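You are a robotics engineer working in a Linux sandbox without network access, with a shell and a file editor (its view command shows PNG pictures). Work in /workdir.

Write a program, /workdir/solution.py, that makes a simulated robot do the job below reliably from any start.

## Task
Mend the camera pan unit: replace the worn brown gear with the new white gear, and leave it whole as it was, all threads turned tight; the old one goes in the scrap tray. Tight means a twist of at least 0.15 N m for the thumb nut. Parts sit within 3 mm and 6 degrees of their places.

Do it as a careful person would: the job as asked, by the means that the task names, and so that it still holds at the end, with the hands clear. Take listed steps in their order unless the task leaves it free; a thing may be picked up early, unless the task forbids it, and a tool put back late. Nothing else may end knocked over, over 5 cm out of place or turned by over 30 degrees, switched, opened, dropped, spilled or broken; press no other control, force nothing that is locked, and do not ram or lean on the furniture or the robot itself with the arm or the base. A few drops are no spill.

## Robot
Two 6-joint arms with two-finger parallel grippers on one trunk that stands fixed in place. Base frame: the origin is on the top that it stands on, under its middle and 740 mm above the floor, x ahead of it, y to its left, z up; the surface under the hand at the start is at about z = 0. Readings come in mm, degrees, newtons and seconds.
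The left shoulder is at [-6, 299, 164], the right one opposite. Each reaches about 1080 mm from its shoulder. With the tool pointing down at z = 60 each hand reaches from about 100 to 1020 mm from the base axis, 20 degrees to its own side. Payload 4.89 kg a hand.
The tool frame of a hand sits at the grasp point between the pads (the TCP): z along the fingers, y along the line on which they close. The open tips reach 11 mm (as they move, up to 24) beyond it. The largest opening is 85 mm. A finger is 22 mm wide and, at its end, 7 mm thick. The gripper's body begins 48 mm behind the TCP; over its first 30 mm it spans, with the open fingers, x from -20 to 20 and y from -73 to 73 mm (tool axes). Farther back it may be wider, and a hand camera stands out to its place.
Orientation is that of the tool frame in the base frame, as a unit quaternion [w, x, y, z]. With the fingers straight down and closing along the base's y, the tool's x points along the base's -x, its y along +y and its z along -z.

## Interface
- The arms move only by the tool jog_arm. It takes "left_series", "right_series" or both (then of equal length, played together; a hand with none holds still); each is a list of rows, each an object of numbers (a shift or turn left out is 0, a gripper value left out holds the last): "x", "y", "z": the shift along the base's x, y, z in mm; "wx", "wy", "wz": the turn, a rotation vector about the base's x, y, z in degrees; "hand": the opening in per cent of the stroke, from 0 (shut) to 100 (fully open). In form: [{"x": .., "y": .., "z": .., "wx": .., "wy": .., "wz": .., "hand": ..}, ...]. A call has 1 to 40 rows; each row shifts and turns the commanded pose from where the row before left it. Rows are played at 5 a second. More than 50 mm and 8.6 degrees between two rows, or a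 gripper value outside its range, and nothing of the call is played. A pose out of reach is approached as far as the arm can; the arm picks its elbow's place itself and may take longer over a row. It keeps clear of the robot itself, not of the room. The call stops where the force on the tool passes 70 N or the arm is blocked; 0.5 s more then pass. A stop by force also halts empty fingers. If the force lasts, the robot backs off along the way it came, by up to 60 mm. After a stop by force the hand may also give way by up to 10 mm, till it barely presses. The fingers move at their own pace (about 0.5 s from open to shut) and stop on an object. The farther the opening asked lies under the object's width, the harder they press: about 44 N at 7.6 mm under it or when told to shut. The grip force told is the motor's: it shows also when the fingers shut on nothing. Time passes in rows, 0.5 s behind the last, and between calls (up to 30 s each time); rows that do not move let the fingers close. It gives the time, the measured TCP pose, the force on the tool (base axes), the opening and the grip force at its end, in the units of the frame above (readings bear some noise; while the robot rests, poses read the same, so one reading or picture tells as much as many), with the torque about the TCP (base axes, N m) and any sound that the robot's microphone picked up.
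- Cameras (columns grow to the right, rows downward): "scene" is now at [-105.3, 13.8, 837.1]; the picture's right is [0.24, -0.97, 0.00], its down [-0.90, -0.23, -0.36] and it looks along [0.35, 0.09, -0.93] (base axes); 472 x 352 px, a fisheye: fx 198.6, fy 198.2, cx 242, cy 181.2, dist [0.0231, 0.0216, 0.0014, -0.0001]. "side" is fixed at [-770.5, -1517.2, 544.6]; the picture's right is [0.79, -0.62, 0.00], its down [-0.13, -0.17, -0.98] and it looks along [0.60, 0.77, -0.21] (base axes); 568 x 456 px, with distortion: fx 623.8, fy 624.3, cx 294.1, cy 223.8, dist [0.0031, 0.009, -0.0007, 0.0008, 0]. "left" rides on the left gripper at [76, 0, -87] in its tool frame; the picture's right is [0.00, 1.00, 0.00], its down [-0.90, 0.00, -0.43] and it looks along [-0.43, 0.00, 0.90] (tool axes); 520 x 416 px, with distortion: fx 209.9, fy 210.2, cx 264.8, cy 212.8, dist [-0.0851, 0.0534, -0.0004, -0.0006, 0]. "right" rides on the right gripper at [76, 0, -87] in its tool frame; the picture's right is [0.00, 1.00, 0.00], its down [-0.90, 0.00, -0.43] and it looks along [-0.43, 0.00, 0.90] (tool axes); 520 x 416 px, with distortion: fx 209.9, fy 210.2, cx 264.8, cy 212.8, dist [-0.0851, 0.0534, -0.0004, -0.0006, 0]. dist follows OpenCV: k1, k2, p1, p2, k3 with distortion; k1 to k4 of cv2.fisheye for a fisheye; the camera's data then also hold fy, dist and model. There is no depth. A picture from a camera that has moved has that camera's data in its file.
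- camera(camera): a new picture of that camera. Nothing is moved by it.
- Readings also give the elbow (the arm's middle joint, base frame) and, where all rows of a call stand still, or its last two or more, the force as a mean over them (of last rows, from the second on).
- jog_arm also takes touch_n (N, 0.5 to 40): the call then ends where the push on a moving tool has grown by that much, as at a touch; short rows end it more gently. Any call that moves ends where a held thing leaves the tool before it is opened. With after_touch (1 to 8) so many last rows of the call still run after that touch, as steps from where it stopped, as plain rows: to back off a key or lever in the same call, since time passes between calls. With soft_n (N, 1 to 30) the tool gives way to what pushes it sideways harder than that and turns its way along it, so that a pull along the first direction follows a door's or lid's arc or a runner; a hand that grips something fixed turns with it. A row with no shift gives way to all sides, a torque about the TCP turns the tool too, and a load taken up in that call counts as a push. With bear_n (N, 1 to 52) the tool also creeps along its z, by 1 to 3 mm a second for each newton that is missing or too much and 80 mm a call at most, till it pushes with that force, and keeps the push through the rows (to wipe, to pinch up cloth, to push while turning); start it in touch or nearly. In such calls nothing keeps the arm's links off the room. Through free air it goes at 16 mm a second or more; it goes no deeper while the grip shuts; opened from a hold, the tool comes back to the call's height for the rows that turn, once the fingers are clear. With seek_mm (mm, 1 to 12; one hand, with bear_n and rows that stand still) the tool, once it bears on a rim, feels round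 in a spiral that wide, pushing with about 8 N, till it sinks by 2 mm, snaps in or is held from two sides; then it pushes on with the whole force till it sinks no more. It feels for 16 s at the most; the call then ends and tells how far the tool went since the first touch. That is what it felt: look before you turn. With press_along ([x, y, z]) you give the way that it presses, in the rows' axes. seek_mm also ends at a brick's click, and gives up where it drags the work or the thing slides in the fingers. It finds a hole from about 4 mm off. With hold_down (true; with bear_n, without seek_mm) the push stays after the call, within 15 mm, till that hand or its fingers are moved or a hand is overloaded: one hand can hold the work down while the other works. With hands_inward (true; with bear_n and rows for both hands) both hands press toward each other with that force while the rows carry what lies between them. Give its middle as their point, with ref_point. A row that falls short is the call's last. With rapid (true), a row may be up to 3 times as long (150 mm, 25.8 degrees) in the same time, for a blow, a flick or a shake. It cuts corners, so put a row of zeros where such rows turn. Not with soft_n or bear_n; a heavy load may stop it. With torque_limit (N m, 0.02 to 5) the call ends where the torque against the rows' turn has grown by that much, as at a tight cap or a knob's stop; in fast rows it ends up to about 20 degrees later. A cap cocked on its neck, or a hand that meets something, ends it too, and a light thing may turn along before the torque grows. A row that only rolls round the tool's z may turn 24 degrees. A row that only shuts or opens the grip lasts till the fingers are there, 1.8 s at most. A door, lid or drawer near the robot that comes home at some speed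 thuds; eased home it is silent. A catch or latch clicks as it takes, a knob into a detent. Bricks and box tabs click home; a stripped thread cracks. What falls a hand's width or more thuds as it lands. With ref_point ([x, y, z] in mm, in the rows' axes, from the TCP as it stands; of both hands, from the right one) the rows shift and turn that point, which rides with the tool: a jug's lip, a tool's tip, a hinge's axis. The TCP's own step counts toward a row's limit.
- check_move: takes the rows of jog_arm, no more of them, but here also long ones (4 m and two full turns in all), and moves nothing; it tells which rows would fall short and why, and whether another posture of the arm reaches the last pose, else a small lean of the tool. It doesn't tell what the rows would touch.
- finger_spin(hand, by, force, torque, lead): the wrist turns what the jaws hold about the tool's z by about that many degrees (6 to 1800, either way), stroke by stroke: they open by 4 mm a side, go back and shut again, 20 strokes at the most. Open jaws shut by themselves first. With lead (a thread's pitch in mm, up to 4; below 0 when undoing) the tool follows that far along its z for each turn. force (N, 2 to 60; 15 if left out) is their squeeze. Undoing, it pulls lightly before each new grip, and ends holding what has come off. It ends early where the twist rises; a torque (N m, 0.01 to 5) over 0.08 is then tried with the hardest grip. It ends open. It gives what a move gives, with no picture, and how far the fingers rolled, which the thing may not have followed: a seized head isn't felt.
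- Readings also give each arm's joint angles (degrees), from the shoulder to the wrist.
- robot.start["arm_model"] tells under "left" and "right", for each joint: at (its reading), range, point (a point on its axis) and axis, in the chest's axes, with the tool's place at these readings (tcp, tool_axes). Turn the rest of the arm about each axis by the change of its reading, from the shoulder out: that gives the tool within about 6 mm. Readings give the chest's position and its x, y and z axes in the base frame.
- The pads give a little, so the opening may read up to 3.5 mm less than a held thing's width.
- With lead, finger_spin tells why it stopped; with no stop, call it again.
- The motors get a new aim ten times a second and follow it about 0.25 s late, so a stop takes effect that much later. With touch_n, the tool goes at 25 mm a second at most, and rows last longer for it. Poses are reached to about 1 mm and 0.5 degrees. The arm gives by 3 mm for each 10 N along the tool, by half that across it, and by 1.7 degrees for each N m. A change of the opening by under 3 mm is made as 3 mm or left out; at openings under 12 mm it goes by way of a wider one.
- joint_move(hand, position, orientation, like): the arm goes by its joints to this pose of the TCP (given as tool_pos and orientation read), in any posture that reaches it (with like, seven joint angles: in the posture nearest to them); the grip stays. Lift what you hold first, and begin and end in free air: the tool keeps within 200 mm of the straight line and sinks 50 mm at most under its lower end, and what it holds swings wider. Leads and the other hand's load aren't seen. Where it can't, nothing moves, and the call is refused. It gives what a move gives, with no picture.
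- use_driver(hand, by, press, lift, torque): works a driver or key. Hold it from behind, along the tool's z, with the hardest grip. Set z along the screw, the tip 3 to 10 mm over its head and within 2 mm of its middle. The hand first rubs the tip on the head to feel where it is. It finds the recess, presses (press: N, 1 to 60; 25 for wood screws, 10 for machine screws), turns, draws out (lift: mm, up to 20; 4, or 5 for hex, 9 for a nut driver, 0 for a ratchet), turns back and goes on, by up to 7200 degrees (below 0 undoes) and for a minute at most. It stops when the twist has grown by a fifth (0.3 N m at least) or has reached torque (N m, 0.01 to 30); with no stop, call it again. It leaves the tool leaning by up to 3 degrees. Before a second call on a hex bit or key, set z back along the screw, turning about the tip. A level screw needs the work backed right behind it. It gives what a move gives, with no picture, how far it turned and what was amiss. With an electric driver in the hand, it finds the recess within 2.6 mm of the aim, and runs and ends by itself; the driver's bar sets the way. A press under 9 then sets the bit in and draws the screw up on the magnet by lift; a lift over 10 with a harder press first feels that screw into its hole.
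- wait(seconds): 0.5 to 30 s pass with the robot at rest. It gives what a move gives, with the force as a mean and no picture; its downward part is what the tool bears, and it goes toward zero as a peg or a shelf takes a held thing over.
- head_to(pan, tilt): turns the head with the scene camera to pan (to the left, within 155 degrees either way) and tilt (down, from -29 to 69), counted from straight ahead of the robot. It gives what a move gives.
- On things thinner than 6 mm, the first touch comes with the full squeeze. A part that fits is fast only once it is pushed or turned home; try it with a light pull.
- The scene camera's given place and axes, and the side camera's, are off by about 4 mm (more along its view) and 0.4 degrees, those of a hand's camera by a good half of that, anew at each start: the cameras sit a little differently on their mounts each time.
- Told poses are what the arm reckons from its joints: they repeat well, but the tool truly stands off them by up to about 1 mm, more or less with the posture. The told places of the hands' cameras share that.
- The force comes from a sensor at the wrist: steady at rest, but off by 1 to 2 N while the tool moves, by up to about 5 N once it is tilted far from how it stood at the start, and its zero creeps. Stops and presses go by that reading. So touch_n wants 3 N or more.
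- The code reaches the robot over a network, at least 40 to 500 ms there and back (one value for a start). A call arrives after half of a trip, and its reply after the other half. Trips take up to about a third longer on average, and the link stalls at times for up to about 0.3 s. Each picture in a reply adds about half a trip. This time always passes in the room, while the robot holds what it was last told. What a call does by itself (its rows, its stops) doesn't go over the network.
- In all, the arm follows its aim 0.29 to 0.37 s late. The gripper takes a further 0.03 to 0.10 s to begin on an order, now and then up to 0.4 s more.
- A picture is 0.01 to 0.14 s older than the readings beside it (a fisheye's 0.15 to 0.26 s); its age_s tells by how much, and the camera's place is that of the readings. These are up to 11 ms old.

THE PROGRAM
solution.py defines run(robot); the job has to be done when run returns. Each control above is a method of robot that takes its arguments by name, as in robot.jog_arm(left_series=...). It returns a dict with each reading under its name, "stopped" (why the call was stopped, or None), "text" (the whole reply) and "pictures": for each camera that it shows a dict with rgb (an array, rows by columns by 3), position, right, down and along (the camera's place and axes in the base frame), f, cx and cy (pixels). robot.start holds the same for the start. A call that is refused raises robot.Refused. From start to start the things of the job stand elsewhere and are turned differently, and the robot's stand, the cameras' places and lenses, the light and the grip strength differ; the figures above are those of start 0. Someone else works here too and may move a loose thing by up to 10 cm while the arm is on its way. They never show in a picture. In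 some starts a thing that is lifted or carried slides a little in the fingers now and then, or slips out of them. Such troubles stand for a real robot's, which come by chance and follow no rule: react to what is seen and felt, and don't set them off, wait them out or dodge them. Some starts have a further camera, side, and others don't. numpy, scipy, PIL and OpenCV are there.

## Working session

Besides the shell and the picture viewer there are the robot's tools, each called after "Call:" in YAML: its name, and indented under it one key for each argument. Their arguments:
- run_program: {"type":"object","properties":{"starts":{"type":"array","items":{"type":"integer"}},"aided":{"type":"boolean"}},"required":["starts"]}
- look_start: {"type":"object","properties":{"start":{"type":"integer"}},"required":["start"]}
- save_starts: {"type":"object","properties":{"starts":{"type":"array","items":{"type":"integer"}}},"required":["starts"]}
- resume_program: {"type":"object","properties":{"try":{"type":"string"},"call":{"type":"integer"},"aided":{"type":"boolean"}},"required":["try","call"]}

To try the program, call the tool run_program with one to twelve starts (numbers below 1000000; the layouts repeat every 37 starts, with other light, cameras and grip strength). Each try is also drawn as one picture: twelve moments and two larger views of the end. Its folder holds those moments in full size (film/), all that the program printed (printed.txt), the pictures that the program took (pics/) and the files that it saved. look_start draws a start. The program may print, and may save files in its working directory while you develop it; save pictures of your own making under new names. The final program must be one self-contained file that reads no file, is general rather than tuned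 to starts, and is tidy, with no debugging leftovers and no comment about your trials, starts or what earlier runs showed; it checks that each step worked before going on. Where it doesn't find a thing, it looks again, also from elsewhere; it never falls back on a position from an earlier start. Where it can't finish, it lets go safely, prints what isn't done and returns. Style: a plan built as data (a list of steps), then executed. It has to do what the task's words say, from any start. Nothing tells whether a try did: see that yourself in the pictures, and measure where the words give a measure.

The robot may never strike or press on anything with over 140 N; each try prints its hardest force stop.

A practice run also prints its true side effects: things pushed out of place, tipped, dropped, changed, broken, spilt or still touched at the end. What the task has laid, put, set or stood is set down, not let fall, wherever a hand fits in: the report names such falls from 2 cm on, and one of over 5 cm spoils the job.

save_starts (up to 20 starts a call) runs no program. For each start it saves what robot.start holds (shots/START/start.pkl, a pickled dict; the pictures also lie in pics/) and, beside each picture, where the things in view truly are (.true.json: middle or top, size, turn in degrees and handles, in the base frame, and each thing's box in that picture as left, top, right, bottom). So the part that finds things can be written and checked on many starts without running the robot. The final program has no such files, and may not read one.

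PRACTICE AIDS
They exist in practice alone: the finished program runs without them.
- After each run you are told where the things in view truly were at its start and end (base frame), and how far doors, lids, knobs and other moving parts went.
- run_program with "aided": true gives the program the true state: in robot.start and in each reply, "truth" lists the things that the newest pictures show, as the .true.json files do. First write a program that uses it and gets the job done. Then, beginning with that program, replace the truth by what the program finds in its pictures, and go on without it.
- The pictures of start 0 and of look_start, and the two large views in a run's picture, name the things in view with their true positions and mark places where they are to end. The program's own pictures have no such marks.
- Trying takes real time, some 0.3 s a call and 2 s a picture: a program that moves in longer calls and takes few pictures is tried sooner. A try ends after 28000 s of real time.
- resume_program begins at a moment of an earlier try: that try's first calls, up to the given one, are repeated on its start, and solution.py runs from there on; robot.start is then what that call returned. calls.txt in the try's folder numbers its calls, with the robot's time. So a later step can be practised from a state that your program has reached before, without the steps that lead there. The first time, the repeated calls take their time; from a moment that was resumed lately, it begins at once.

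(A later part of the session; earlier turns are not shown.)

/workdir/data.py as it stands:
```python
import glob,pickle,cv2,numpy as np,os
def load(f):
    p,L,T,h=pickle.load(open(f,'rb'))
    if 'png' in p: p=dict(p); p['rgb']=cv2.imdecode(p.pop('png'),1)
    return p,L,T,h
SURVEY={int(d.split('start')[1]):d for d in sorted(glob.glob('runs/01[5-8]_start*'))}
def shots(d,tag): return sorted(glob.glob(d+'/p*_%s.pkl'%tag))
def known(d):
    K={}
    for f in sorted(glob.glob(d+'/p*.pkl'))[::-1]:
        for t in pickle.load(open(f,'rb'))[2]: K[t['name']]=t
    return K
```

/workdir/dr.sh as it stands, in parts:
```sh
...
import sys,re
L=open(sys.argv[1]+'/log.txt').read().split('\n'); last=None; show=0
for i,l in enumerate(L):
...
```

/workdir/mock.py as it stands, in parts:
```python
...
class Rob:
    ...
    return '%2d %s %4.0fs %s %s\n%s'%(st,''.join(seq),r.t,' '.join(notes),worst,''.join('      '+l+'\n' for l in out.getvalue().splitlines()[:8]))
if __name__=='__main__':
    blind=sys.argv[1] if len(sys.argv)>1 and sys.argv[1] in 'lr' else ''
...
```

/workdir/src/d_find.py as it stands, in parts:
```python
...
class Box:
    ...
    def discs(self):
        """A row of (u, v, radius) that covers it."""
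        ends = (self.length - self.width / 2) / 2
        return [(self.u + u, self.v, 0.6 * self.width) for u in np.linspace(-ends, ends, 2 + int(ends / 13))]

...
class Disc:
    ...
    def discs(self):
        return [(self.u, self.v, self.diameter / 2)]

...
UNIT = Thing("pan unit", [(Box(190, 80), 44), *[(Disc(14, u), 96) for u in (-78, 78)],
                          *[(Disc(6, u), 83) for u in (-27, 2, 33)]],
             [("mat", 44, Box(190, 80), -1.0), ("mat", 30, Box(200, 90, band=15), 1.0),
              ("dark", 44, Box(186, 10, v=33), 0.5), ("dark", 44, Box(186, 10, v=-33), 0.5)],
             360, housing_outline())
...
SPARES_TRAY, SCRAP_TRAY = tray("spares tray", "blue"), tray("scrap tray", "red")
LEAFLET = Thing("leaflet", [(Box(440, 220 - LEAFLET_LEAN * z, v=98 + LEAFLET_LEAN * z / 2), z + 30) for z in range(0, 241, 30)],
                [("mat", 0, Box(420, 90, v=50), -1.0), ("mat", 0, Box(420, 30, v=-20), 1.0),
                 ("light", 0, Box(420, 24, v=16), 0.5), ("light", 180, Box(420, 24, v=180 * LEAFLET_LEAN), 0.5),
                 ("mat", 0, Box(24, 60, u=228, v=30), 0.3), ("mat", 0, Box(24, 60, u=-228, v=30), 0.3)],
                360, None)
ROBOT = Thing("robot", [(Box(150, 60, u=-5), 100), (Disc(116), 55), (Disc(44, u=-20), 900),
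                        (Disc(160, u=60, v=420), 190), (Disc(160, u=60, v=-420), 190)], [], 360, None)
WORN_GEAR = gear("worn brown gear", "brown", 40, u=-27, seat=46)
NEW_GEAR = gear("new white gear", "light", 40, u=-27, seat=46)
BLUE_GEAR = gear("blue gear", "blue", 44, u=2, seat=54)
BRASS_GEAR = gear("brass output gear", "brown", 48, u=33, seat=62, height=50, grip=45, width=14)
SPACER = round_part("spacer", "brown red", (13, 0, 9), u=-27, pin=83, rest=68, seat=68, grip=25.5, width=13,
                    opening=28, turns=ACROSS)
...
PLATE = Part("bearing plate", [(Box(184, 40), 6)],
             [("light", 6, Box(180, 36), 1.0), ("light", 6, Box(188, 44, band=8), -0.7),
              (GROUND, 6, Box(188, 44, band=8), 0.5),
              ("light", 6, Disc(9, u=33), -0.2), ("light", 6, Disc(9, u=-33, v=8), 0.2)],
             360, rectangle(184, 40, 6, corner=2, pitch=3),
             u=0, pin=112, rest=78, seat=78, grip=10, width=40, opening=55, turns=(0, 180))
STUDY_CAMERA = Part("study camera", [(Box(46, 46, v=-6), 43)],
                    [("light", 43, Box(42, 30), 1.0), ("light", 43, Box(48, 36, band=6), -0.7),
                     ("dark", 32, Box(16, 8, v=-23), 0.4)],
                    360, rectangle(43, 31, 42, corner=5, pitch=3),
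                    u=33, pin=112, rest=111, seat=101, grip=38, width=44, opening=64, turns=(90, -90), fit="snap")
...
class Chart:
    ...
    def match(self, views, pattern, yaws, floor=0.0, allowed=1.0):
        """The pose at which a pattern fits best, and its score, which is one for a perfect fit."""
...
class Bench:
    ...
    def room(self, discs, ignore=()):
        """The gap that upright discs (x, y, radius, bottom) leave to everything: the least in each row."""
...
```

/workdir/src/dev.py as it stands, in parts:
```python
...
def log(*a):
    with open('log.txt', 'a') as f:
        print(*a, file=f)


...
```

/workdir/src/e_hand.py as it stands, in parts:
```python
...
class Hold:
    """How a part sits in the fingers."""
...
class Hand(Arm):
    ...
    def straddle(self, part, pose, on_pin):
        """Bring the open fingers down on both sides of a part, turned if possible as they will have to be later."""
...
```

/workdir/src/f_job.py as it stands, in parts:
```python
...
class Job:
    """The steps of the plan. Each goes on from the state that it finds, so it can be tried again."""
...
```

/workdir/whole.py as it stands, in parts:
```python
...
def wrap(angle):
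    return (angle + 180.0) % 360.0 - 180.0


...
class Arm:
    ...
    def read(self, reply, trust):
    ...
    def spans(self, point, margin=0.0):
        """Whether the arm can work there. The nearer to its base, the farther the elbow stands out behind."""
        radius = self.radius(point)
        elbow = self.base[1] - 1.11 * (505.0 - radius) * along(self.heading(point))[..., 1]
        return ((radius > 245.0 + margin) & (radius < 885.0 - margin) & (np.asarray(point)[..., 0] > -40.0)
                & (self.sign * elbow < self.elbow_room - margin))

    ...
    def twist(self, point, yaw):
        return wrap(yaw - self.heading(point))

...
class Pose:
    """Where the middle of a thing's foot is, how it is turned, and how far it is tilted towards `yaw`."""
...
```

Call:
run_program:
  starts: [19,33,6,25,30,36]
  aided: true

```text
start 19: the program ran to its end; ended at 549 s after 252 calls; force stops 0; side effects: none; picture: runs/035_start19/film.png
truly, at the start (base frame, mm): pan unit housing middle [160.0, 66.0, 48.0], turned -61.0 degrees; white gear middle [233.0, 320.0, 15.0], turned -101.0 degrees; blue gear middle [161.0, 64.0, 65.0], turned -61.0 degrees; brass output gear middle [176.0, 37.0, 87.0], turned -61.0 degrees; bearing plate middle [160.0, 66.0, 81.0], turned -61.0 degrees; thumb nut middle [123.0, 134.0, 92.0], turned -61.0 degrees; thumb nut middle [198.0, -3.0, 92.0], turned -61.0 degrees; study camera middle [171.0, 34.0, 123.0], turned -61.0 degrees; worn brown gear middle [148.0, 89.0, 57.0], turned -61.0 degrees; pan scrap top [213.0, -143.0, 4.0], turned -171.0 degrees; pan unit leaflet middle [485.0, 55.0, 133.0], turned -77.0 degrees; spares tray middle [233.0, 320.0, 9.0], turned -101.0 degrees
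truly, at the end (base frame, mm): pan unit housing middle [160.0, 65.0, 48.0], turned -62.0 degrees; white gear middle [233.0, 320.0, 15.0], turned -101.0 degrees; blue gear middle [161.0, 63.0, 65.0], turned -62.0 degrees; brass output gear middle [176.0, 36.0, 87.0], turned -62.0 degrees; bearing plate middle [160.0, 65.0, 81.0], turned -62.0 degrees; thumb nut middle [123.0, 134.0, 92.0], turned -62.0 degrees; thumb nut middle [265.0, 112.0, 11.0], turned 91.0 degrees; study camera middle [233.0, 138.0, 22.0], turned -60.0 degrees; worn brown gear middle [147.0, 89.0, 57.0], turned -62.0 degrees; pan scrap top [213.0, -143.0, 4.0], turned -171.0 degrees
take off the thumb nut at the output end: the thumb nut at the output end slipped out of the fingers
take off the thumb nut at the output end: the right hand has no room or reach
take off the thumb nut at the output end: the left hand has no room or reach
take off the thumb nut at the output end: the right hand has no room or reach
take off the thumb nut at the output end: the left hand has no room or reach
take off the thumb nut at the output end: the right hand has no room or reach
take off the thumb nut at the output end: the left hand has no room or reach
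take off the thumb nut at the output end: the right hand has no room or reach
take off the thumb nut at the output end: the left hand has no room or reach
Not done: take off the thumb nut at the output end; take off the thumb nut at the motor end; take off the bearing plate; take off the spacer; take off the brass output gear; take off the blue gear; scrap the worn brown gear; put on the new white gear; put on the blue gear; put on the brass output gear; put on the spacer; put on the bearing plate; put on the thumb nut at the motor end; tighten the thumb nut at the motor end; put on the thumb nut at the output end; tighten the thumb nut at the output end; put on the study camera

start 33: the program ran to its end; ended at 886 s after 334 calls; force stops 0; side effects: none; picture: runs/035_start33/film.png
truly, at the start (base frame, mm): pan unit housing middle [265.0, 54.0, 48.0], turned -64.0 degrees; white gear middle [221.0, 278.0, 15.0], turned -68.0 degrees; blue gear middle [266.0, 52.0, 65.0], turned -64.0 degrees; brass output gear middle [279.0, 24.0, 87.0], turned -64.0 degrees; bearing plate middle [265.0, 54.0, 81.0], turned -64.0 degrees; thumb nut middle [231.0, 124.0, 92.0], turned -64.0 degrees; thumb nut middle [299.0, -16.0, 92.0], turned -64.0 degrees; study camera middle [274.0, 22.0, 123.0], turned -64.0 degrees; worn brown gear middle [253.0, 78.0, 57.0], turned -64.0 degrees; pan scrap top [235.0, -202.0, 4.0], turned 165.0 degrees; pan unit leaflet middle [477.0, 45.0, 133.0], turned -87.0 degrees; spares tray middle [221.0, 278.0, 9.0], turned -68.0 degrees
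truly, at the end (base frame, mm): pan unit housing middle [264.0, 53.0, 48.0], turned -65.0 degrees; white gear middle [222.0, 278.0, 15.0], turned -68.0 degrees; blue gear middle [264.0, 51.0, 65.0], turned -65.0 degrees; brass output gear middle [278.0, 23.0, 87.0], turned -64.0 degrees; bearing plate middle [264.0, 53.0, 81.0], turned -65.0 degrees; thumb nut middle [137.0, 289.0, 11.0], turned 104.0 degrees; thumb nut middle [73.0, 186.0, 9.0], turned 152.0 degrees; study camera middle [155.0, -37.0, 22.0], turned -120.0 degrees; worn brown gear middle [252.0, 77.0, 57.0], turned -65.0 degrees; pan scrap top [235.0, -202.0, 4.0], turned 165.0 degrees
take off the thumb nut at the motor end: the thumb nut at the motor end slipped out of the fingers
take off the thumb nut at the motor end: the right hand has no room or reach
take off the thumb nut at the motor end: the right hand has no room or reach
take off the thumb nut at the motor end: the right hand has no room or reach
take off the thumb nut at the motor end: the right hand has no room or reach
take off the thumb nut at the motor end: the right hand has no room or reach
take off the thumb nut at the motor end: the right hand has no room or reach
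take off the thumb nut at the motor end: the right hand has no room or reach
take off the thumb nut at the motor end: the right hand has no room or reach
Not done: take off the thumb nut at the motor end; take off the bearing plate; take off the spacer; take off the brass output gear; take off the blue gear; scrap the worn brown gear; put on the new white gear; put on the blue gear; put on the brass output gear; put on the spacer; put on the bearing plate; put on the thumb nut at the motor end; tighten the thumb nut at the motor end; put on the thumb nut at the output end; tighten the thumb nut at the output end; put on the study camera

start 6: the program ran to its end; ended at 1668 s after 723 calls; force stops 0; side effects: none; picture: runs/035_start6/film.png
truly, at the start (base frame, mm): pan unit housing middle [216.0, 53.0, 48.0], turned -130.0 degrees; white gear middle [172.0, 253.0, 15.0], turned -104.0 degrees; blue gear middle [215.0, 51.0, 65.0], turned -130.0 degrees; brass output gear middle [195.0, 28.0, 87.0], turned -130.0 degrees; bearing plate middle [216.0, 53.0, 81.0], turned -130.0 degrees; thumb nut middle [266.0, 112.0, 92.0], turned -130.0 degrees; thumb nut middle [166.0, -7.0, 92.0], turned -130.0 degrees; study camera middle [190.0, 31.0, 123.0], turned -130.0 degrees; worn brown gear middle [233.0, 73.0, 57.0], turned -130.0 degrees; pan scrap top [162.0, -242.0, 4.0], turned -101.0 degrees; pan unit leaflet middle [463.0, -84.0, 133.0], turned -95.0 degrees
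truly, at the end (base frame, mm): pan unit housing middle [216.0, 52.0, 48.0], turned -130.0 degrees; white gear middle [233.0, 73.0, 57.0], turned 143.0 degrees; blue gear middle [214.0, 51.0, 65.0], turned -130.0 degrees; brass output gear middle [195.0, 27.0, 87.0], turned 114.0 degrees; bearing plate middle [216.0, 52.0, 81.0], turned -130.0 degrees; thumb nut middle [327.0, 134.0, 9.0], turned -60.0 degrees; thumb nut middle [320.0, 295.0, 9.0], turned -58.0 degrees; study camera middle [257.0, -75.0, 22.0], turned -150.0 degrees; worn brown gear middle [163.0, -243.0, 15.0], turned -150.0 degrees; pan scrap top [162.0, -242.0, 4.0], turned -101.0 degrees
take off the brass output gear: the brass output gear slipped out of the fingers
put on the new white gear: the new white gear slipped out of the fingers
put on the brass output gear: the brass output gear slipped out of the fingers
put on the brass output gear: the brass output gear slipped out of the fingers
put on the thumb nut at the motor end: the fingers did not close on the thumb nut at the motor end
put on the thumb nut at the motor end: the right hand has no room or reach
put on the thumb nut at the motor end: the left hand has no room or reach
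put on the thumb nut at the motor end: the right hand has no room or reach
put on the thumb nut at the motor end: the left hand has no room or reach
put on the thumb nut at the motor end: the right hand has no room or reach
put on the thumb nut at the motor end: the left hand has no room or reach
put on the thumb nut at the motor end: the right hand has no room or reach
put on the thumb nut at the motor end: the left hand has no room or reach
Not done: put on the thumb nut at the motor end; tighten the thumb nut at the motor end; put on the thumb nut at the output end; tighten the thumb nut at the output end; put on the study camera

start 25: the program ran to its end; ended at 831 s after 321 calls; force stops 0; side effects: none; picture: runs/035_start25/film.png
truly, at the start (base frame, mm): pan unit housing middle [248.0, -112.0, 48.0], turned -38.0 degrees; white gear middle [228.0, 160.0, 15.0], turned -110.0 degrees; blue gear middle [249.0, -113.0, 65.0], turned -38.0 degrees; brass output gear middle [274.0, -132.0, 87.0], turned -38.0 degrees; bearing plate middle [248.0, -112.0, 81.0], turned -38.0 degrees; thumb nut middle [186.0, -64.0, 92.0], turned -38.0 degrees; thumb nut middle [310.0, -159.0, 92.0], turned -38.0 degrees; study camera middle [270.0, -137.0, 123.0], turned -38.0 degrees; worn brown gear middle [226.0, -95.0, 57.0], turned -38.0 degrees; pan scrap top [249.0, -440.0, 4.0], turned -118.0 degrees; pan unit leaflet middle [473.0, -222.0, 133.0], turned -89.0 degrees; scrap tray middle [249.0, -440.0, 9.0], turned -118.0 degrees
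truly, at the end (base frame, mm): pan unit housing middle [248.0, -111.0, 48.0], turned -38.0 degrees; white gear middle [228.0, 160.0, 15.0], turned -110.0 degrees; blue gear middle [249.0, -113.0, 65.0], turned -38.0 degrees; brass output gear middle [274.0, -131.0, 87.0], turned -38.0 degrees; bearing plate middle [248.0, -111.0, 81.0], turned -38.0 degrees; thumb nut middle [149.0, -11.0, 11.0], turned -55.0 degrees; thumb nut middle [352.0, 73.0, 9.0], turned -30.0 degrees; study camera middle [264.0, 5.0, 22.0], turned 150.0 degrees; worn brown gear middle [226.0, -95.0, 57.0], turned -38.0 degrees; pan scrap top [249.0, -440.0, 4.0], turned -118.0 degrees
take off the thumb nut at the motor end: the thumb nut at the motor end slipped out of the fingers
take off the thumb nut at the motor end: the thumb nut at the motor end slipped out of the fingers
take off the thumb nut at the motor end: the left hand has no room or reach
take off the thumb nut at the motor end: the right hand has no room or reach
take off the thumb nut at the motor end: the left hand has no room or reach
take off the thumb nut at the motor end: the right hand has no room or reach
take off the thumb nut at the motor end: the left hand has no room or reach
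take off the thumb nut at the motor end: the right hand has no room or reach
take off the thumb nut at the motor end: the left hand has no room or reach
Not done: take off the thumb nut at the motor end; take off the bearing plate; take off the spacer; take off the brass output gear; take off the blue gear; scrap the worn brown gear; put on the new white gear; put on the blue gear; put on the brass output gear; put on the spacer; put on the bearing plate; put on the thumb nut at the motor end; tighten the thumb nut at the motor end; put on the thumb nut at the output end; tighten the thumb nut at the output end; put on the study camera

start 30: the program ran to its end; ended at 1859 s after 852 calls; force stops 0; side effects: none; picture: runs/035_start30/film.png
truly, at the start (base frame, mm): pan unit housing middle [193.0, -234.0, 48.0], turned -128.0 degrees; white gear middle [295.0, 178.0, 15.0], turned -128.0 degrees; blue gear middle [192.0, -235.0, 65.0], turned -128.0 degrees; brass output gear middle [173.0, -260.0, 87.0], turned -128.0 degrees; bearing plate middle [193.0, -234.0, 81.0], turned -128.0 degrees; thumb nut middle [241.0, -172.0, 92.0], turned -128.0 degrees; thumb nut middle [145.0, -295.0, 92.0], turned -128.0 degrees; study camera middle [168.0, -256.0, 123.0], turned -128.0 degrees; worn brown gear middle [209.0, -212.0, 57.0], turned -128.0 degrees; pan scrap top [225.0, -444.0, 4.0], turned -86.0 degrees; pan unit leaflet middle [442.0, -156.0, 133.0], turned -86.0 degrees
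truly, at the end (base frame, mm): pan unit housing middle [192.0, -232.0, 48.0], turned -128.0 degrees; white gear middle [208.0, -211.0, 57.0], turned 54.0 degrees; blue gear middle [190.0, -234.0, 65.0], turned 106.0 degrees; brass output gear middle [172.0, -259.0, 87.0], turned -83.0 degrees; bearing plate middle [191.0, -233.0, 81.0], turned -128.0 degrees; thumb nut middle [239.0, -171.0, 92.0], turned 97.0 degrees; thumb nut middle [144.0, -294.0, 92.0], turned -167.0 degrees; study camera middle [167.0, -255.0, 123.0], turned -127.0 degrees; worn brown gear middle [225.0, -443.0, 15.0], turned -150.0 degrees; pan scrap top [225.0, -444.0, 4.0], turned -86.0 degrees
take off the brass output gear: the brass output gear slipped out of the fingers
put on the blue gear: the blue gear slipped out of the fingers
put on the blue gear: the fingers did not close on the blue gear
put on the blue gear: the blue gear slipped out of the fingers
put on the brass output gear: the brass output gear slipped out of the fingers
put on the brass output gear: the fingers did not close on the brass output gear
put on the brass output gear: the left hand has no room or reach
put on the bearing plate: the bearing plate does not go down its pin
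put on the thumb nut at the output end: the thumb nut at the output end slipped out of the fingers
put on the thumb nut at the output end: the fingers did not close on the thumb nut at the output end
The worn gear is in the scrap tray, and the unit is whole again with the new gear in it.

start 36: the program ran to its end; ended at 1883 s after 859 calls; force stops 0; side effects: none; picture: runs/035_start36/film.png
truly, at the start (base frame, mm): pan unit housing middle [171.0, 109.0, 48.0], turned -147.0 degrees; white gear middle [234.0, 355.0, 15.0], turned -109.0 degrees; blue gear middle [170.0, 108.0, 65.0], turned -147.0 degrees; brass output gear middle [144.0, 91.0, 87.0], turned -147.0 degrees; bearing plate middle [171.0, 109.0, 81.0], turned -147.0 degrees; thumb nut middle [237.0, 151.0, 92.0], turned -147.0 degrees; thumb nut middle [106.0, 67.0, 92.0], turned -147.0 degrees; study camera middle [140.0, 96.0, 123.0], turned -147.0 degrees; worn brown gear middle [194.0, 123.0, 57.0], turned -147.0 degrees; pan scrap top [283.0, -325.0, 4.0], turned -97.0 degrees; pan unit leaflet middle [465.0, 85.0, 133.0], turned -89.0 degrees; spares tray middle [234.0, 355.0, 9.0], turned -109.0 degrees
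truly, at the end (base frame, mm): pan unit housing middle [172.0, 108.0, 48.0], turned -148.0 degrees; white gear middle [194.0, 123.0, 57.0], turned 34.0 degrees; blue gear middle [170.0, 107.0, 65.0], turned 126.0 degrees; brass output gear middle [144.0, 90.0, 87.0], turned -147.0 degrees; bearing plate middle [171.0, 108.0, 81.0], turned -148.0 degrees; thumb nut middle [238.0, 150.0, 92.0], turned -138.0 degrees; thumb nut middle [121.0, 14.0, 9.0], turned -102.0 degrees; study camera middle [197.0, 6.0, 22.0], turned -150.0 degrees; worn brown gear middle [283.0, -326.0, 15.0], turned -172.0 degrees; pan scrap top [283.0, -325.0, 4.0], turned -97.0 degrees
take off the thumb nut at the output end: the thumb nut at the output end slipped out of the fingers
take off the spacer: the spacer slipped out of the fingers
scrap the worn brown gear: the worn brown gear slipped out of the fingers
put on the blue gear: the blue gear slipped out of the fingers
put on the blue gear: the blue gear slipped out of the fingers
put on the blue gear: the fingers did not close on the blue gear
put on the spacer: the spacer slipped out of the fingers
put on the thumb nut at the output end: the thumb nut at the output end slipped out of the fingers
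put on the thumb nut at the output end: the thumb nut at the output end slipped out of the fingers
put on the thumb nut at the output end: the thumb nut at the output end did not come off its stud
put on the thumb nut at the output end: the right hand has no room or reach
put on the thumb nut at the output end: the left hand has no room or reach
put on the thumb nut at the output end: the right hand has no room or reach
put on the thumb nut at the output end: the left hand has no room or reach
put on the thumb nut at the output end: the right hand has no room or reach
put on the thumb nut at the output end: the left hand has no room or reach
Not done: put on the thumb nut at the output end; tighten the thumb nut at the output end; put on the study camera
```

```bash
cd /workdir && cat > t44.py <<'E'
from ov import *
import re,sys
from mock import Rob
TH={t.name:t for t in (UNIT,LEAFLET,SPARES_TRAY,SCRAP_TRAY,ROBOT,STUDY_CAMERA,PLATE,SPACER,NEW_GEAR,WORN_GEAR,BLUE_GEAR,BRASS_GEAR,MOTOR_NUT,OUTPUT_NUT)}
def P(s):
    m=re.search(r"\(([-\d.]+) ([-\d.]+) yaw ([-\d.]+) z ([-\d.]+)(?: tilt (\d+))?",s); return Pose(*[float(x or 0) for x in m.groups()])
def state(d):
    L=open(d+'/log.txt').read().split('\n')
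    n=[i for i,l in enumerate(L) if '!!' in l and 'no room' in l]
    i=n[-1]
    while 'no room' in L[i-1]: i-=1
    print(d,'|',L[i][:60],'|',[l for l in L[:i] if '> find' in l][-1][8:],'| checks',sum('check:' in l for l in L[i-17:i]))
    job=Job(Rob(SURVEY[int(d.split('start')[1])%37])); b=job.bench
    for nm,p in eval([l for l in L if '> survey' in l][0].split('survey ')[1]): b.poses[TH[nm]]=P(p)
    cur=None
    for l in L[:i]:
        if l.startswith('== take '): cur=TH[l[8:].strip()]
        m=re.match(r"\s+> find (.*) (\(.*\))",l)
        if m: b.poses[TH[m[1]]]=P(m[2]); last=TH[m[1]]
        m=re.match(r"\s+> straddle (.*) \(([-\d.]+)",l)
        if m: turn=float(m[2]); b.seated.discard(cur)
        if l.startswith('== park'): mode='park'
        if l.startswith('== fit'): mode='fit'; b.seated.add(cur)
        if l.startswith('== scrap'): mode='park'
        m=re.match(r".*\[([-\d.]+), ([-\d.]+), ([-\d.]+)\] yaw ([-\d.]+).*3.5.*TOUCH",l)
        if m and mode=='park': b.poses[cur]=Pose(float(m[1]),float(m[2]),float(m[4])-turn,18.*(cur is PLATE))
    b.seated.discard(last)
    return job,last
if __name__=='__main__':
  for d in sys.argv[1:]:
    job,part=state(d); b=job.bench
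    for hand in job.hands:
        def choose(points,yaws,costs,room,*a):
            ds=hand.discs(points,yaws,Hold(part,0,0,b.poses[part].tilt).opening)
            for i in np.argsort(-room)[:3]:
                ev=set(b.poses)|b.seated
                g={t:b.room(ds[i][:,None],ev-{t}) for t in ev-{part}}
                t=min(g,key=lambda t:g[t].min()); k=g[t].argmin()
                print('   ',hand.side,'turn %.0f room %.1f'%(wrap(yaws[i]-b.poses[part].yaw),room[i]),t.name,'disc',k,ds[i][k].round(0),'span',hand.spans(points[i]),'twist %.0f'%hand.twist(points[i],yaws[i]))
            raise Trouble
        hand.choose=choose
        with contextlib.suppress(Trouble): hand.straddle(part,b.poses[part],False)
E
python3 t44.py runs/035_start{19,33,6,25,36} runs/034_start9
```

```text
runs/035_start19 |   !! straddle thumb nut at the output end OutOfReach('the le | d thumb nut at the output end (273.86 111.72 yaw 179.19 z 9.7 tilt 80) | checks 0
    left turn 168 room -6.0 study camera disc 8 [261.00 135.00   6.00   1.00] span True twist 23
    left turn -12 room -6.0 study camera disc 5 [261.00 135.00   6.00   1.00] span True twist -157
    left turn -168 room -9.4 study camera disc 10 [255.00 146.00  16.00  34.00] span True twist 47
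    right turn 168 room -6.0 study camera disc 8 [261.00 135.00   6.00   1.00] span True twist -68
    right turn -12 room -6.0 study camera disc 5 [261.00 135.00   6.00   1.00] span True twist 112
    right turn -168 room -9.4 study camera disc 10 [255.00 146.00  16.00  34.00] span True twist -44
runs/035_start33 |   !! straddle thumb nut at the motor end OutOfReach('the rig | d thumb nut at the motor end (145.95 290.90 yaw -167.17 z 13.0 tilt 96) | checks 2
    left turn -180 room 0.3 robot disc 11 [122.00 339.00  22.00  56.00] span False twist 11
    left turn 0 room 0.3 robot disc 7 [122.00 339.00  22.00  56.00] span False twist -169
    left turn 168 room -0.9 spares tray disc 9 [140.00 311.00   6.00   1.00] span False twist -1
    right turn -180 room 0.3 robot disc 11 [122.00 339.00  22.00  56.00] span True twist -60
    right turn 0 room 0.3 robot disc 7 [122.00 339.00  22.00  56.00] span True twist 120
    right turn 168 room -0.9 spares tray disc 9 [140.00 311.00   6.00   1.00] span True twist -72
runs/035_start6 |   !! straddle thumb nut at the motor end OutOfReach('the lef | d thumb nut at the motor end (326.96 133.21 yaw -0.00 z 0.0) | checks 0
    left turn -140 room -2.1 leaflet disc 11 [360.00  93.00  22.00  58.00] span True twist -113
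    left turn 60 room -2.4 leaflet disc 7 [372.00 107.00  22.00  58.00] span True twist 87
    left turn -120 room -2.4 leaflet disc 11 [372.00 107.00  22.00  58.00] span True twist -93
    right turn -140 room -2.1 leaflet disc 11 [360.00  93.00  22.00  58.00] span True twist 168
    right turn 60 room -2.4 leaflet disc 7 [372.00 107.00  22.00  58.00] span True twist 8
    right turn -120 room -2.4 leaflet disc 11 [372.00 107.00  22.00  58.00] span True twist -172
runs/035_start25 |   !! straddle thumb nut at the motor end OutOfReach('the lef | d thumb nut at the motor end (155.77 -4.53 yaw -141.02 z 12.7 tilt 96) | checks 0
    left turn -12 room -19.2 bearing plate disc 11 [170.00 -59.00  22.00  55.00] span True twist -92
    left turn 168 room -19.2 bearing plate disc 7 [170.00 -59.00  22.00  55.00] span True twist 88
    left turn -168 room -22.0 bearing plate disc 7 [187.00 -45.00  22.00  55.00] span True twist 112
    right turn -12 room -19.2 bearing plate disc 11 [170.00 -59.00  22.00  55.00] span True twist 148
    right turn 168 room -19.2 bearing plate disc 7 [170.00 -59.00  22.00  55.00] span True twist -32
    right turn -168 room -22.0 bearing plate disc 7 [187.00 -45.00  22.00  55.00] span True twist -8
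runs/035_start36 |   !! straddle thumb nut at the output end OutOfReach('the le | d thumb nut at the output end (120.77 14.96 yaw -0.00 z 0.0) | checks 0
    left turn -40 room -8.8 brass output gear disc 11 [154.00  55.00  22.00  58.00] span True twist 22
    left turn 140 room -8.8 brass output gear disc 7 [154.00  55.00  22.00  58.00] span True twist -158
    left turn 60 room -9.6 robot disc 11 [76.00 41.00 22.00 58.00] span True twist 122
    right turn -40 room -8.8 brass output gear disc 11 [154.00  55.00  22.00  58.00] span True twist -104
    right turn 140 room -8.8 brass output gear disc 7 [154.00  55.00  22.00  58.00] span True twist 76
    right turn 60 room -9.6 robot disc 11 [76.00 41.00 22.00 58.00] span True twist -4
runs/034_start9 |   !! straddle blue gear OutOfReach('the left hand has no roo | d blue gear (242.33 25.36 yaw 0.00 z 0.0) | checks 0
    left turn 0 room -1.7 study camera disc 5 [248.00   7.00   6.00   7.00] span True twist 47
    left turn -180 room -1.7 study camera disc 8 [248.00   7.00   6.00   7.00] span True twist -133
    left turn 160 room -3.5 study camera disc 6 [253.00  54.00  16.00  40.00] span True twist -153
    right turn 0 room -1.7 study camera disc 5 [248.00   7.00   6.00   7.00] span True twist -52
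    right turn -180 room -1.7 study camera disc 8 [248.00   7.00   6.00   7.00] span True twist 128
    right turn 160 room -3.5 study camera disc 6 [253.00  54.00  16.00  40.00] span True twist 108
```

```bash
cd /workdir && wc -l src/*.py && cat mk.sh && cat src/a_head.py src/b_arm.py
```

```text
   57 src/a_head.py
  138 src/b_arm.py
  199 src/c_view.py
  367 src/d_find.py
   55 src/dev.py
  321 src/e_hand.py
  358 src/f_job.py
   26 src/x_base.py
   43 src/x_drop.py
   38 src/x_end.py
   53 src/x_lift.py
   79 src/x_plate.py
   19 src/x_reach.py
   26 src/x_spin.py
   55 src/x_survey.py
   47 src/x_tumble.py
   81 src/z_dev.py
 1962 total
#!/bin/bash
cd /workdir
P="src/a_head.py src/b_arm.py src/c_view.py src/d_find.py src/e_hand.py src/f_job.py"
if [ "$1" = final ]; then cat $P > solution.py; else cat $P src/dev.py src/z_dev.py $1 > solution.py; fi
cat $P > whole.py
python3 -c "import ast;ast.parse(open('solution.py').read())" && wc -l solution.py
"""Mend the camera pan unit: swap the worn brown gear for the new white one.

Lengths are in mm and angles in degrees, in the robot's base frame. The unit's own frame has
u along its row of axles (from the motor towards the output shaft) and v to the left of that.
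"""
import collections
import contextlib
import functools
import itertools
from dataclasses import dataclass, replace

import cv2
import numpy as np
from scipy import ndimage
from scipy.optimize import differential_evolution, least_squares
from scipy.spatial.transform import Rotation


class Trouble(Exception):
    """A step did not work out."""


class OutOfReach(Trouble):
    """This arm has no free pose for what was asked of it."""


def wrap(angle):
    return (angle + 180.0) % 360.0 - 180.0


def along(angle):
    return np.stack([np.cos(np.radians(angle)), np.sin(np.radians(angle))], -1)


def turned(points, angle):
    """Plane points turned about the origin."""
    points = np.asarray(points, float)
    return points[..., :1] * along(angle) + points[..., 1:2] * along(angle + 90.0)


def stance(yaw, lean):
    """The axes of a thing that is turned to `yaw` and leans that way."""
    return Rotation.from_euler("yz", [lean, yaw], degrees=True).as_matrix()


def unit(vectors):
    return vectors / np.maximum(np.linalg.norm(vectors, axis=-1, keepdims=True), 1e-9)


def at_height(xy, z):
    xy = np.asarray(xy, float)[..., :2]
    return np.concatenate([xy, np.broadcast_to(z, xy.shape[:-1])[..., None]], -1)


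def places(spots, yaws):
    """Every spot (x, y, z) with every yaw, as rows."""
    return np.array([[*spot, yaw] for spot in spots for yaw in yaws], float)


# ------------------------------------------------------------------------------------------ arms

def tool_axes(yaw, lean):
    """Fingers down, closing across `yaw`. The wrist leans towards `yaw`; the camera is on the other side."""
    return stance(yaw, lean) @ np.diag([-1.0, 1.0, -1.0])


class Arm:
    """One arm. Its fingers point down unless a lean is given, so that a pose is a point and a yaw."""

    WRIST_OFFSET = 134.0
    TWIST_LIMIT = 168.0
    STROKE = 85.0

    def __init__(self, robot, side):
        self.robot, self.side = robot, side
        self.sign = 1.0 if side == "left" else -1.0
        self.base = np.array(robot.start["arm_model"][side]["point"][0][:2])
        self.elbow_room = np.inf
        self.aim, self.aim_axes = np.zeros(3), np.eye(3)
        self.read(robot.start, trust=1.0)

    def read(self, reply, trust):
        w, x, y, z = reply[self.side + "_orientation"]
        self.pos = np.array(reply[self.side + "_tool_pos"], float)
        self.axes = Rotation.from_quat([x, y, z, w]).as_matrix()
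        self.force = np.array(reply[self.side + "_wrist_force"], float)
        self.width = reply[self.side + "_grip_width"]
        self.stopped, self.text = reply["stopped"], reply["text"]
        self.rebase(trust)

    def rebase(self, trust):
        """Draw the reckoned commanded pose, from which all rows count, towards the measured one."""
        drift = Rotation.from_matrix(self.axes @ self.aim_axes.T).as_rotvec()
        self.aim = self.aim + trust * (self.pos - self.aim)
        self.aim_axes = Rotation.from_rotvec(trust * drift).as_matrix() @ self.aim_axes

    @property
    def yaw(self):
        return np.degrees(np.arctan2(-self.axes[1, 0], -self.axes[0, 0]))

    @property
    def lean(self):
        return np.degrees(np.arcsin(self.aim_axes[2, 0]))

    def radius(self, point):
        return np.linalg.norm(np.asarray(point)[..., :2] - self.base, axis=-1)

    def spans(self, point, margin=0.0):
        """Whether the arm can work there. The nearer to its base, the farther the elbow stands out behind."""
        radius = self.radius(point)
        elbow = self.base[1] - 1.11 * (505.0 - radius) * along(self.heading(point))[..., 1]
        return ((radius > 245.0 + margin) & (radius < 885.0 - margin) & (np.asarray(point)[..., 0] > -40.0)
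                & (self.sign * elbow < self.elbow_room - margin))

    def heading(self, point):
        """The way the arm points when the tool is at `point`."""
        dx, dy = np.moveaxis(np.asarray(point)[..., :2] - self.base, -1, 0)
        aside = np.arcsin(self.WRIST_OFFSET / np.maximum(np.hypot(dx, dy), self.WRIST_OFFSET))
        return np.degrees(np.arctan2(dy, dx) + self.sign * aside)

    def twist(self, point, yaw):
        return wrap(yaw - self.heading(point))

    def rows_to(self, point, yaw, lean, step):
        """Rows along a straight line, with the wrist turning the way round that it is free to."""
        twists = self.twist(self.aim, self.yaw), self.twist(point, yaw)
        for count in itertools.count(1):
            path = np.linspace(self.aim, point, count + 1)
            yaws = np.unwrap(self.heading(path), period=360) + np.linspace(*twists, count + 1)
            leans = np.linspace(self.lean, lean, count + 1)
            if np.linalg.norm(path[1] - path[0]) <= step and np.hypot(np.diff(yaws), np.diff(leans)).max() <= 7.5:
                break
        axes = [self.aim_axes, *map(tool_axes, yaws[1:], leans[1:])]
        return [np.r_[path[i + 1] - path[i], Rotation.from_matrix(axes[i + 1] @ axes[i].T).as_rotvec(degrees=True)]
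                for i in range(count)]

    def series(self, rows, opening=None):
        extra = {} if opening is None else {"hand": 100.0 * opening / self.STROKE}
        return {self.side + "_series": [dict(zip(("x", "y", "z", "wx", "wy", "wz"), map(float, row)), **extra)
                                        for row in rows]}

    def play(self, rows, opening=None, **options):
        """Play rows of six numbers; tells whether they ran to their end."""
        for first in range(0, len(rows), 40):
            batch = rows[first:first + 40]
            reply = self.robot.jog_arm(**self.series(batch, opening), **options)
            for row in batch:
                self.aim = self.aim + row[:3]
                self.aim_axes = Rotation.from_rotvec(row[3:], degrees=True).as_matrix() @ self.aim_axes
            upset = reply["stopped"] or "bear_n" in options or "out of reach" in reply["text"]
            self.read(reply, trust=1.0 if upset else 0.2)
            if self.stopped:
                return False
        return True

    def move(self, point, yaw, opening=None, lean=0.0, step=45.0, within=2.0, **options):
        """Go to a pose and correct what is left of the way; tells whether the tool got there."""
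        for _ in range(4):
            if not self.play(self.rows_to(np.asarray(point, float), yaw, lean, step), opening, **options):
                return False
            left = max(np.linalg.norm(self.pos - point), 1.5 * abs(wrap(self.yaw - yaw)))
            if left < within:
                break
            self.rebase(0.6)
        return left < 3.0

    def lift_to(self, z, **options):
        """Go straight up or down; tells whether nothing stopped it."""
        step = options.pop("step", 45.0)
        count = max(int(np.ceil(abs(z - self.aim[2]) / step)), 1)
        return self.play([np.array([0, 0, (z - self.aim[2]) / count, 0, 0, 0])] * count, **options)

    def set_opening(self, opening):
        self.play([np.zeros(6)], opening)

    def press(self, force, rows=2, **options):
        self.play([np.zeros(6)] * rows, bear_n=force, **options)

    def spin(self, **options):
        self.read(self.robot.finger_spin(hand=self.side, **options), trust=1.0)

    def reaches(self, point, yaw, lean, height):
        """Whether the tool can come down to a pose from a height, by the robot's own reckoning."""
        above = at_height(point, max(point[2], height))
        turn = (wrap(self.heading(point) - self.heading(self.aim))
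                + self.twist(point, yaw) - self.twist(self.aim, self.yaw))
        rows = [np.r_[above - self.aim, 0, 0, turn], np.r_[0, 0, 0, lean * along(yaw + 90), 0],
                np.r_[point - above, 0, 0, 0]]
        return "fall short" not in self.robot.check_move(**self.series(rows))["text"]

    def rest(self, twist=0.0):
        """Fold up over the arm's own base, out of the way of the other arm and of the head camera."""
        heading = -60.0 * self.sign
        point = at_height(self.base + turned([240.0, -self.sign * self.WRIST_OFFSET], heading), 680.0)
        return self.move(point, heading + twist)
```

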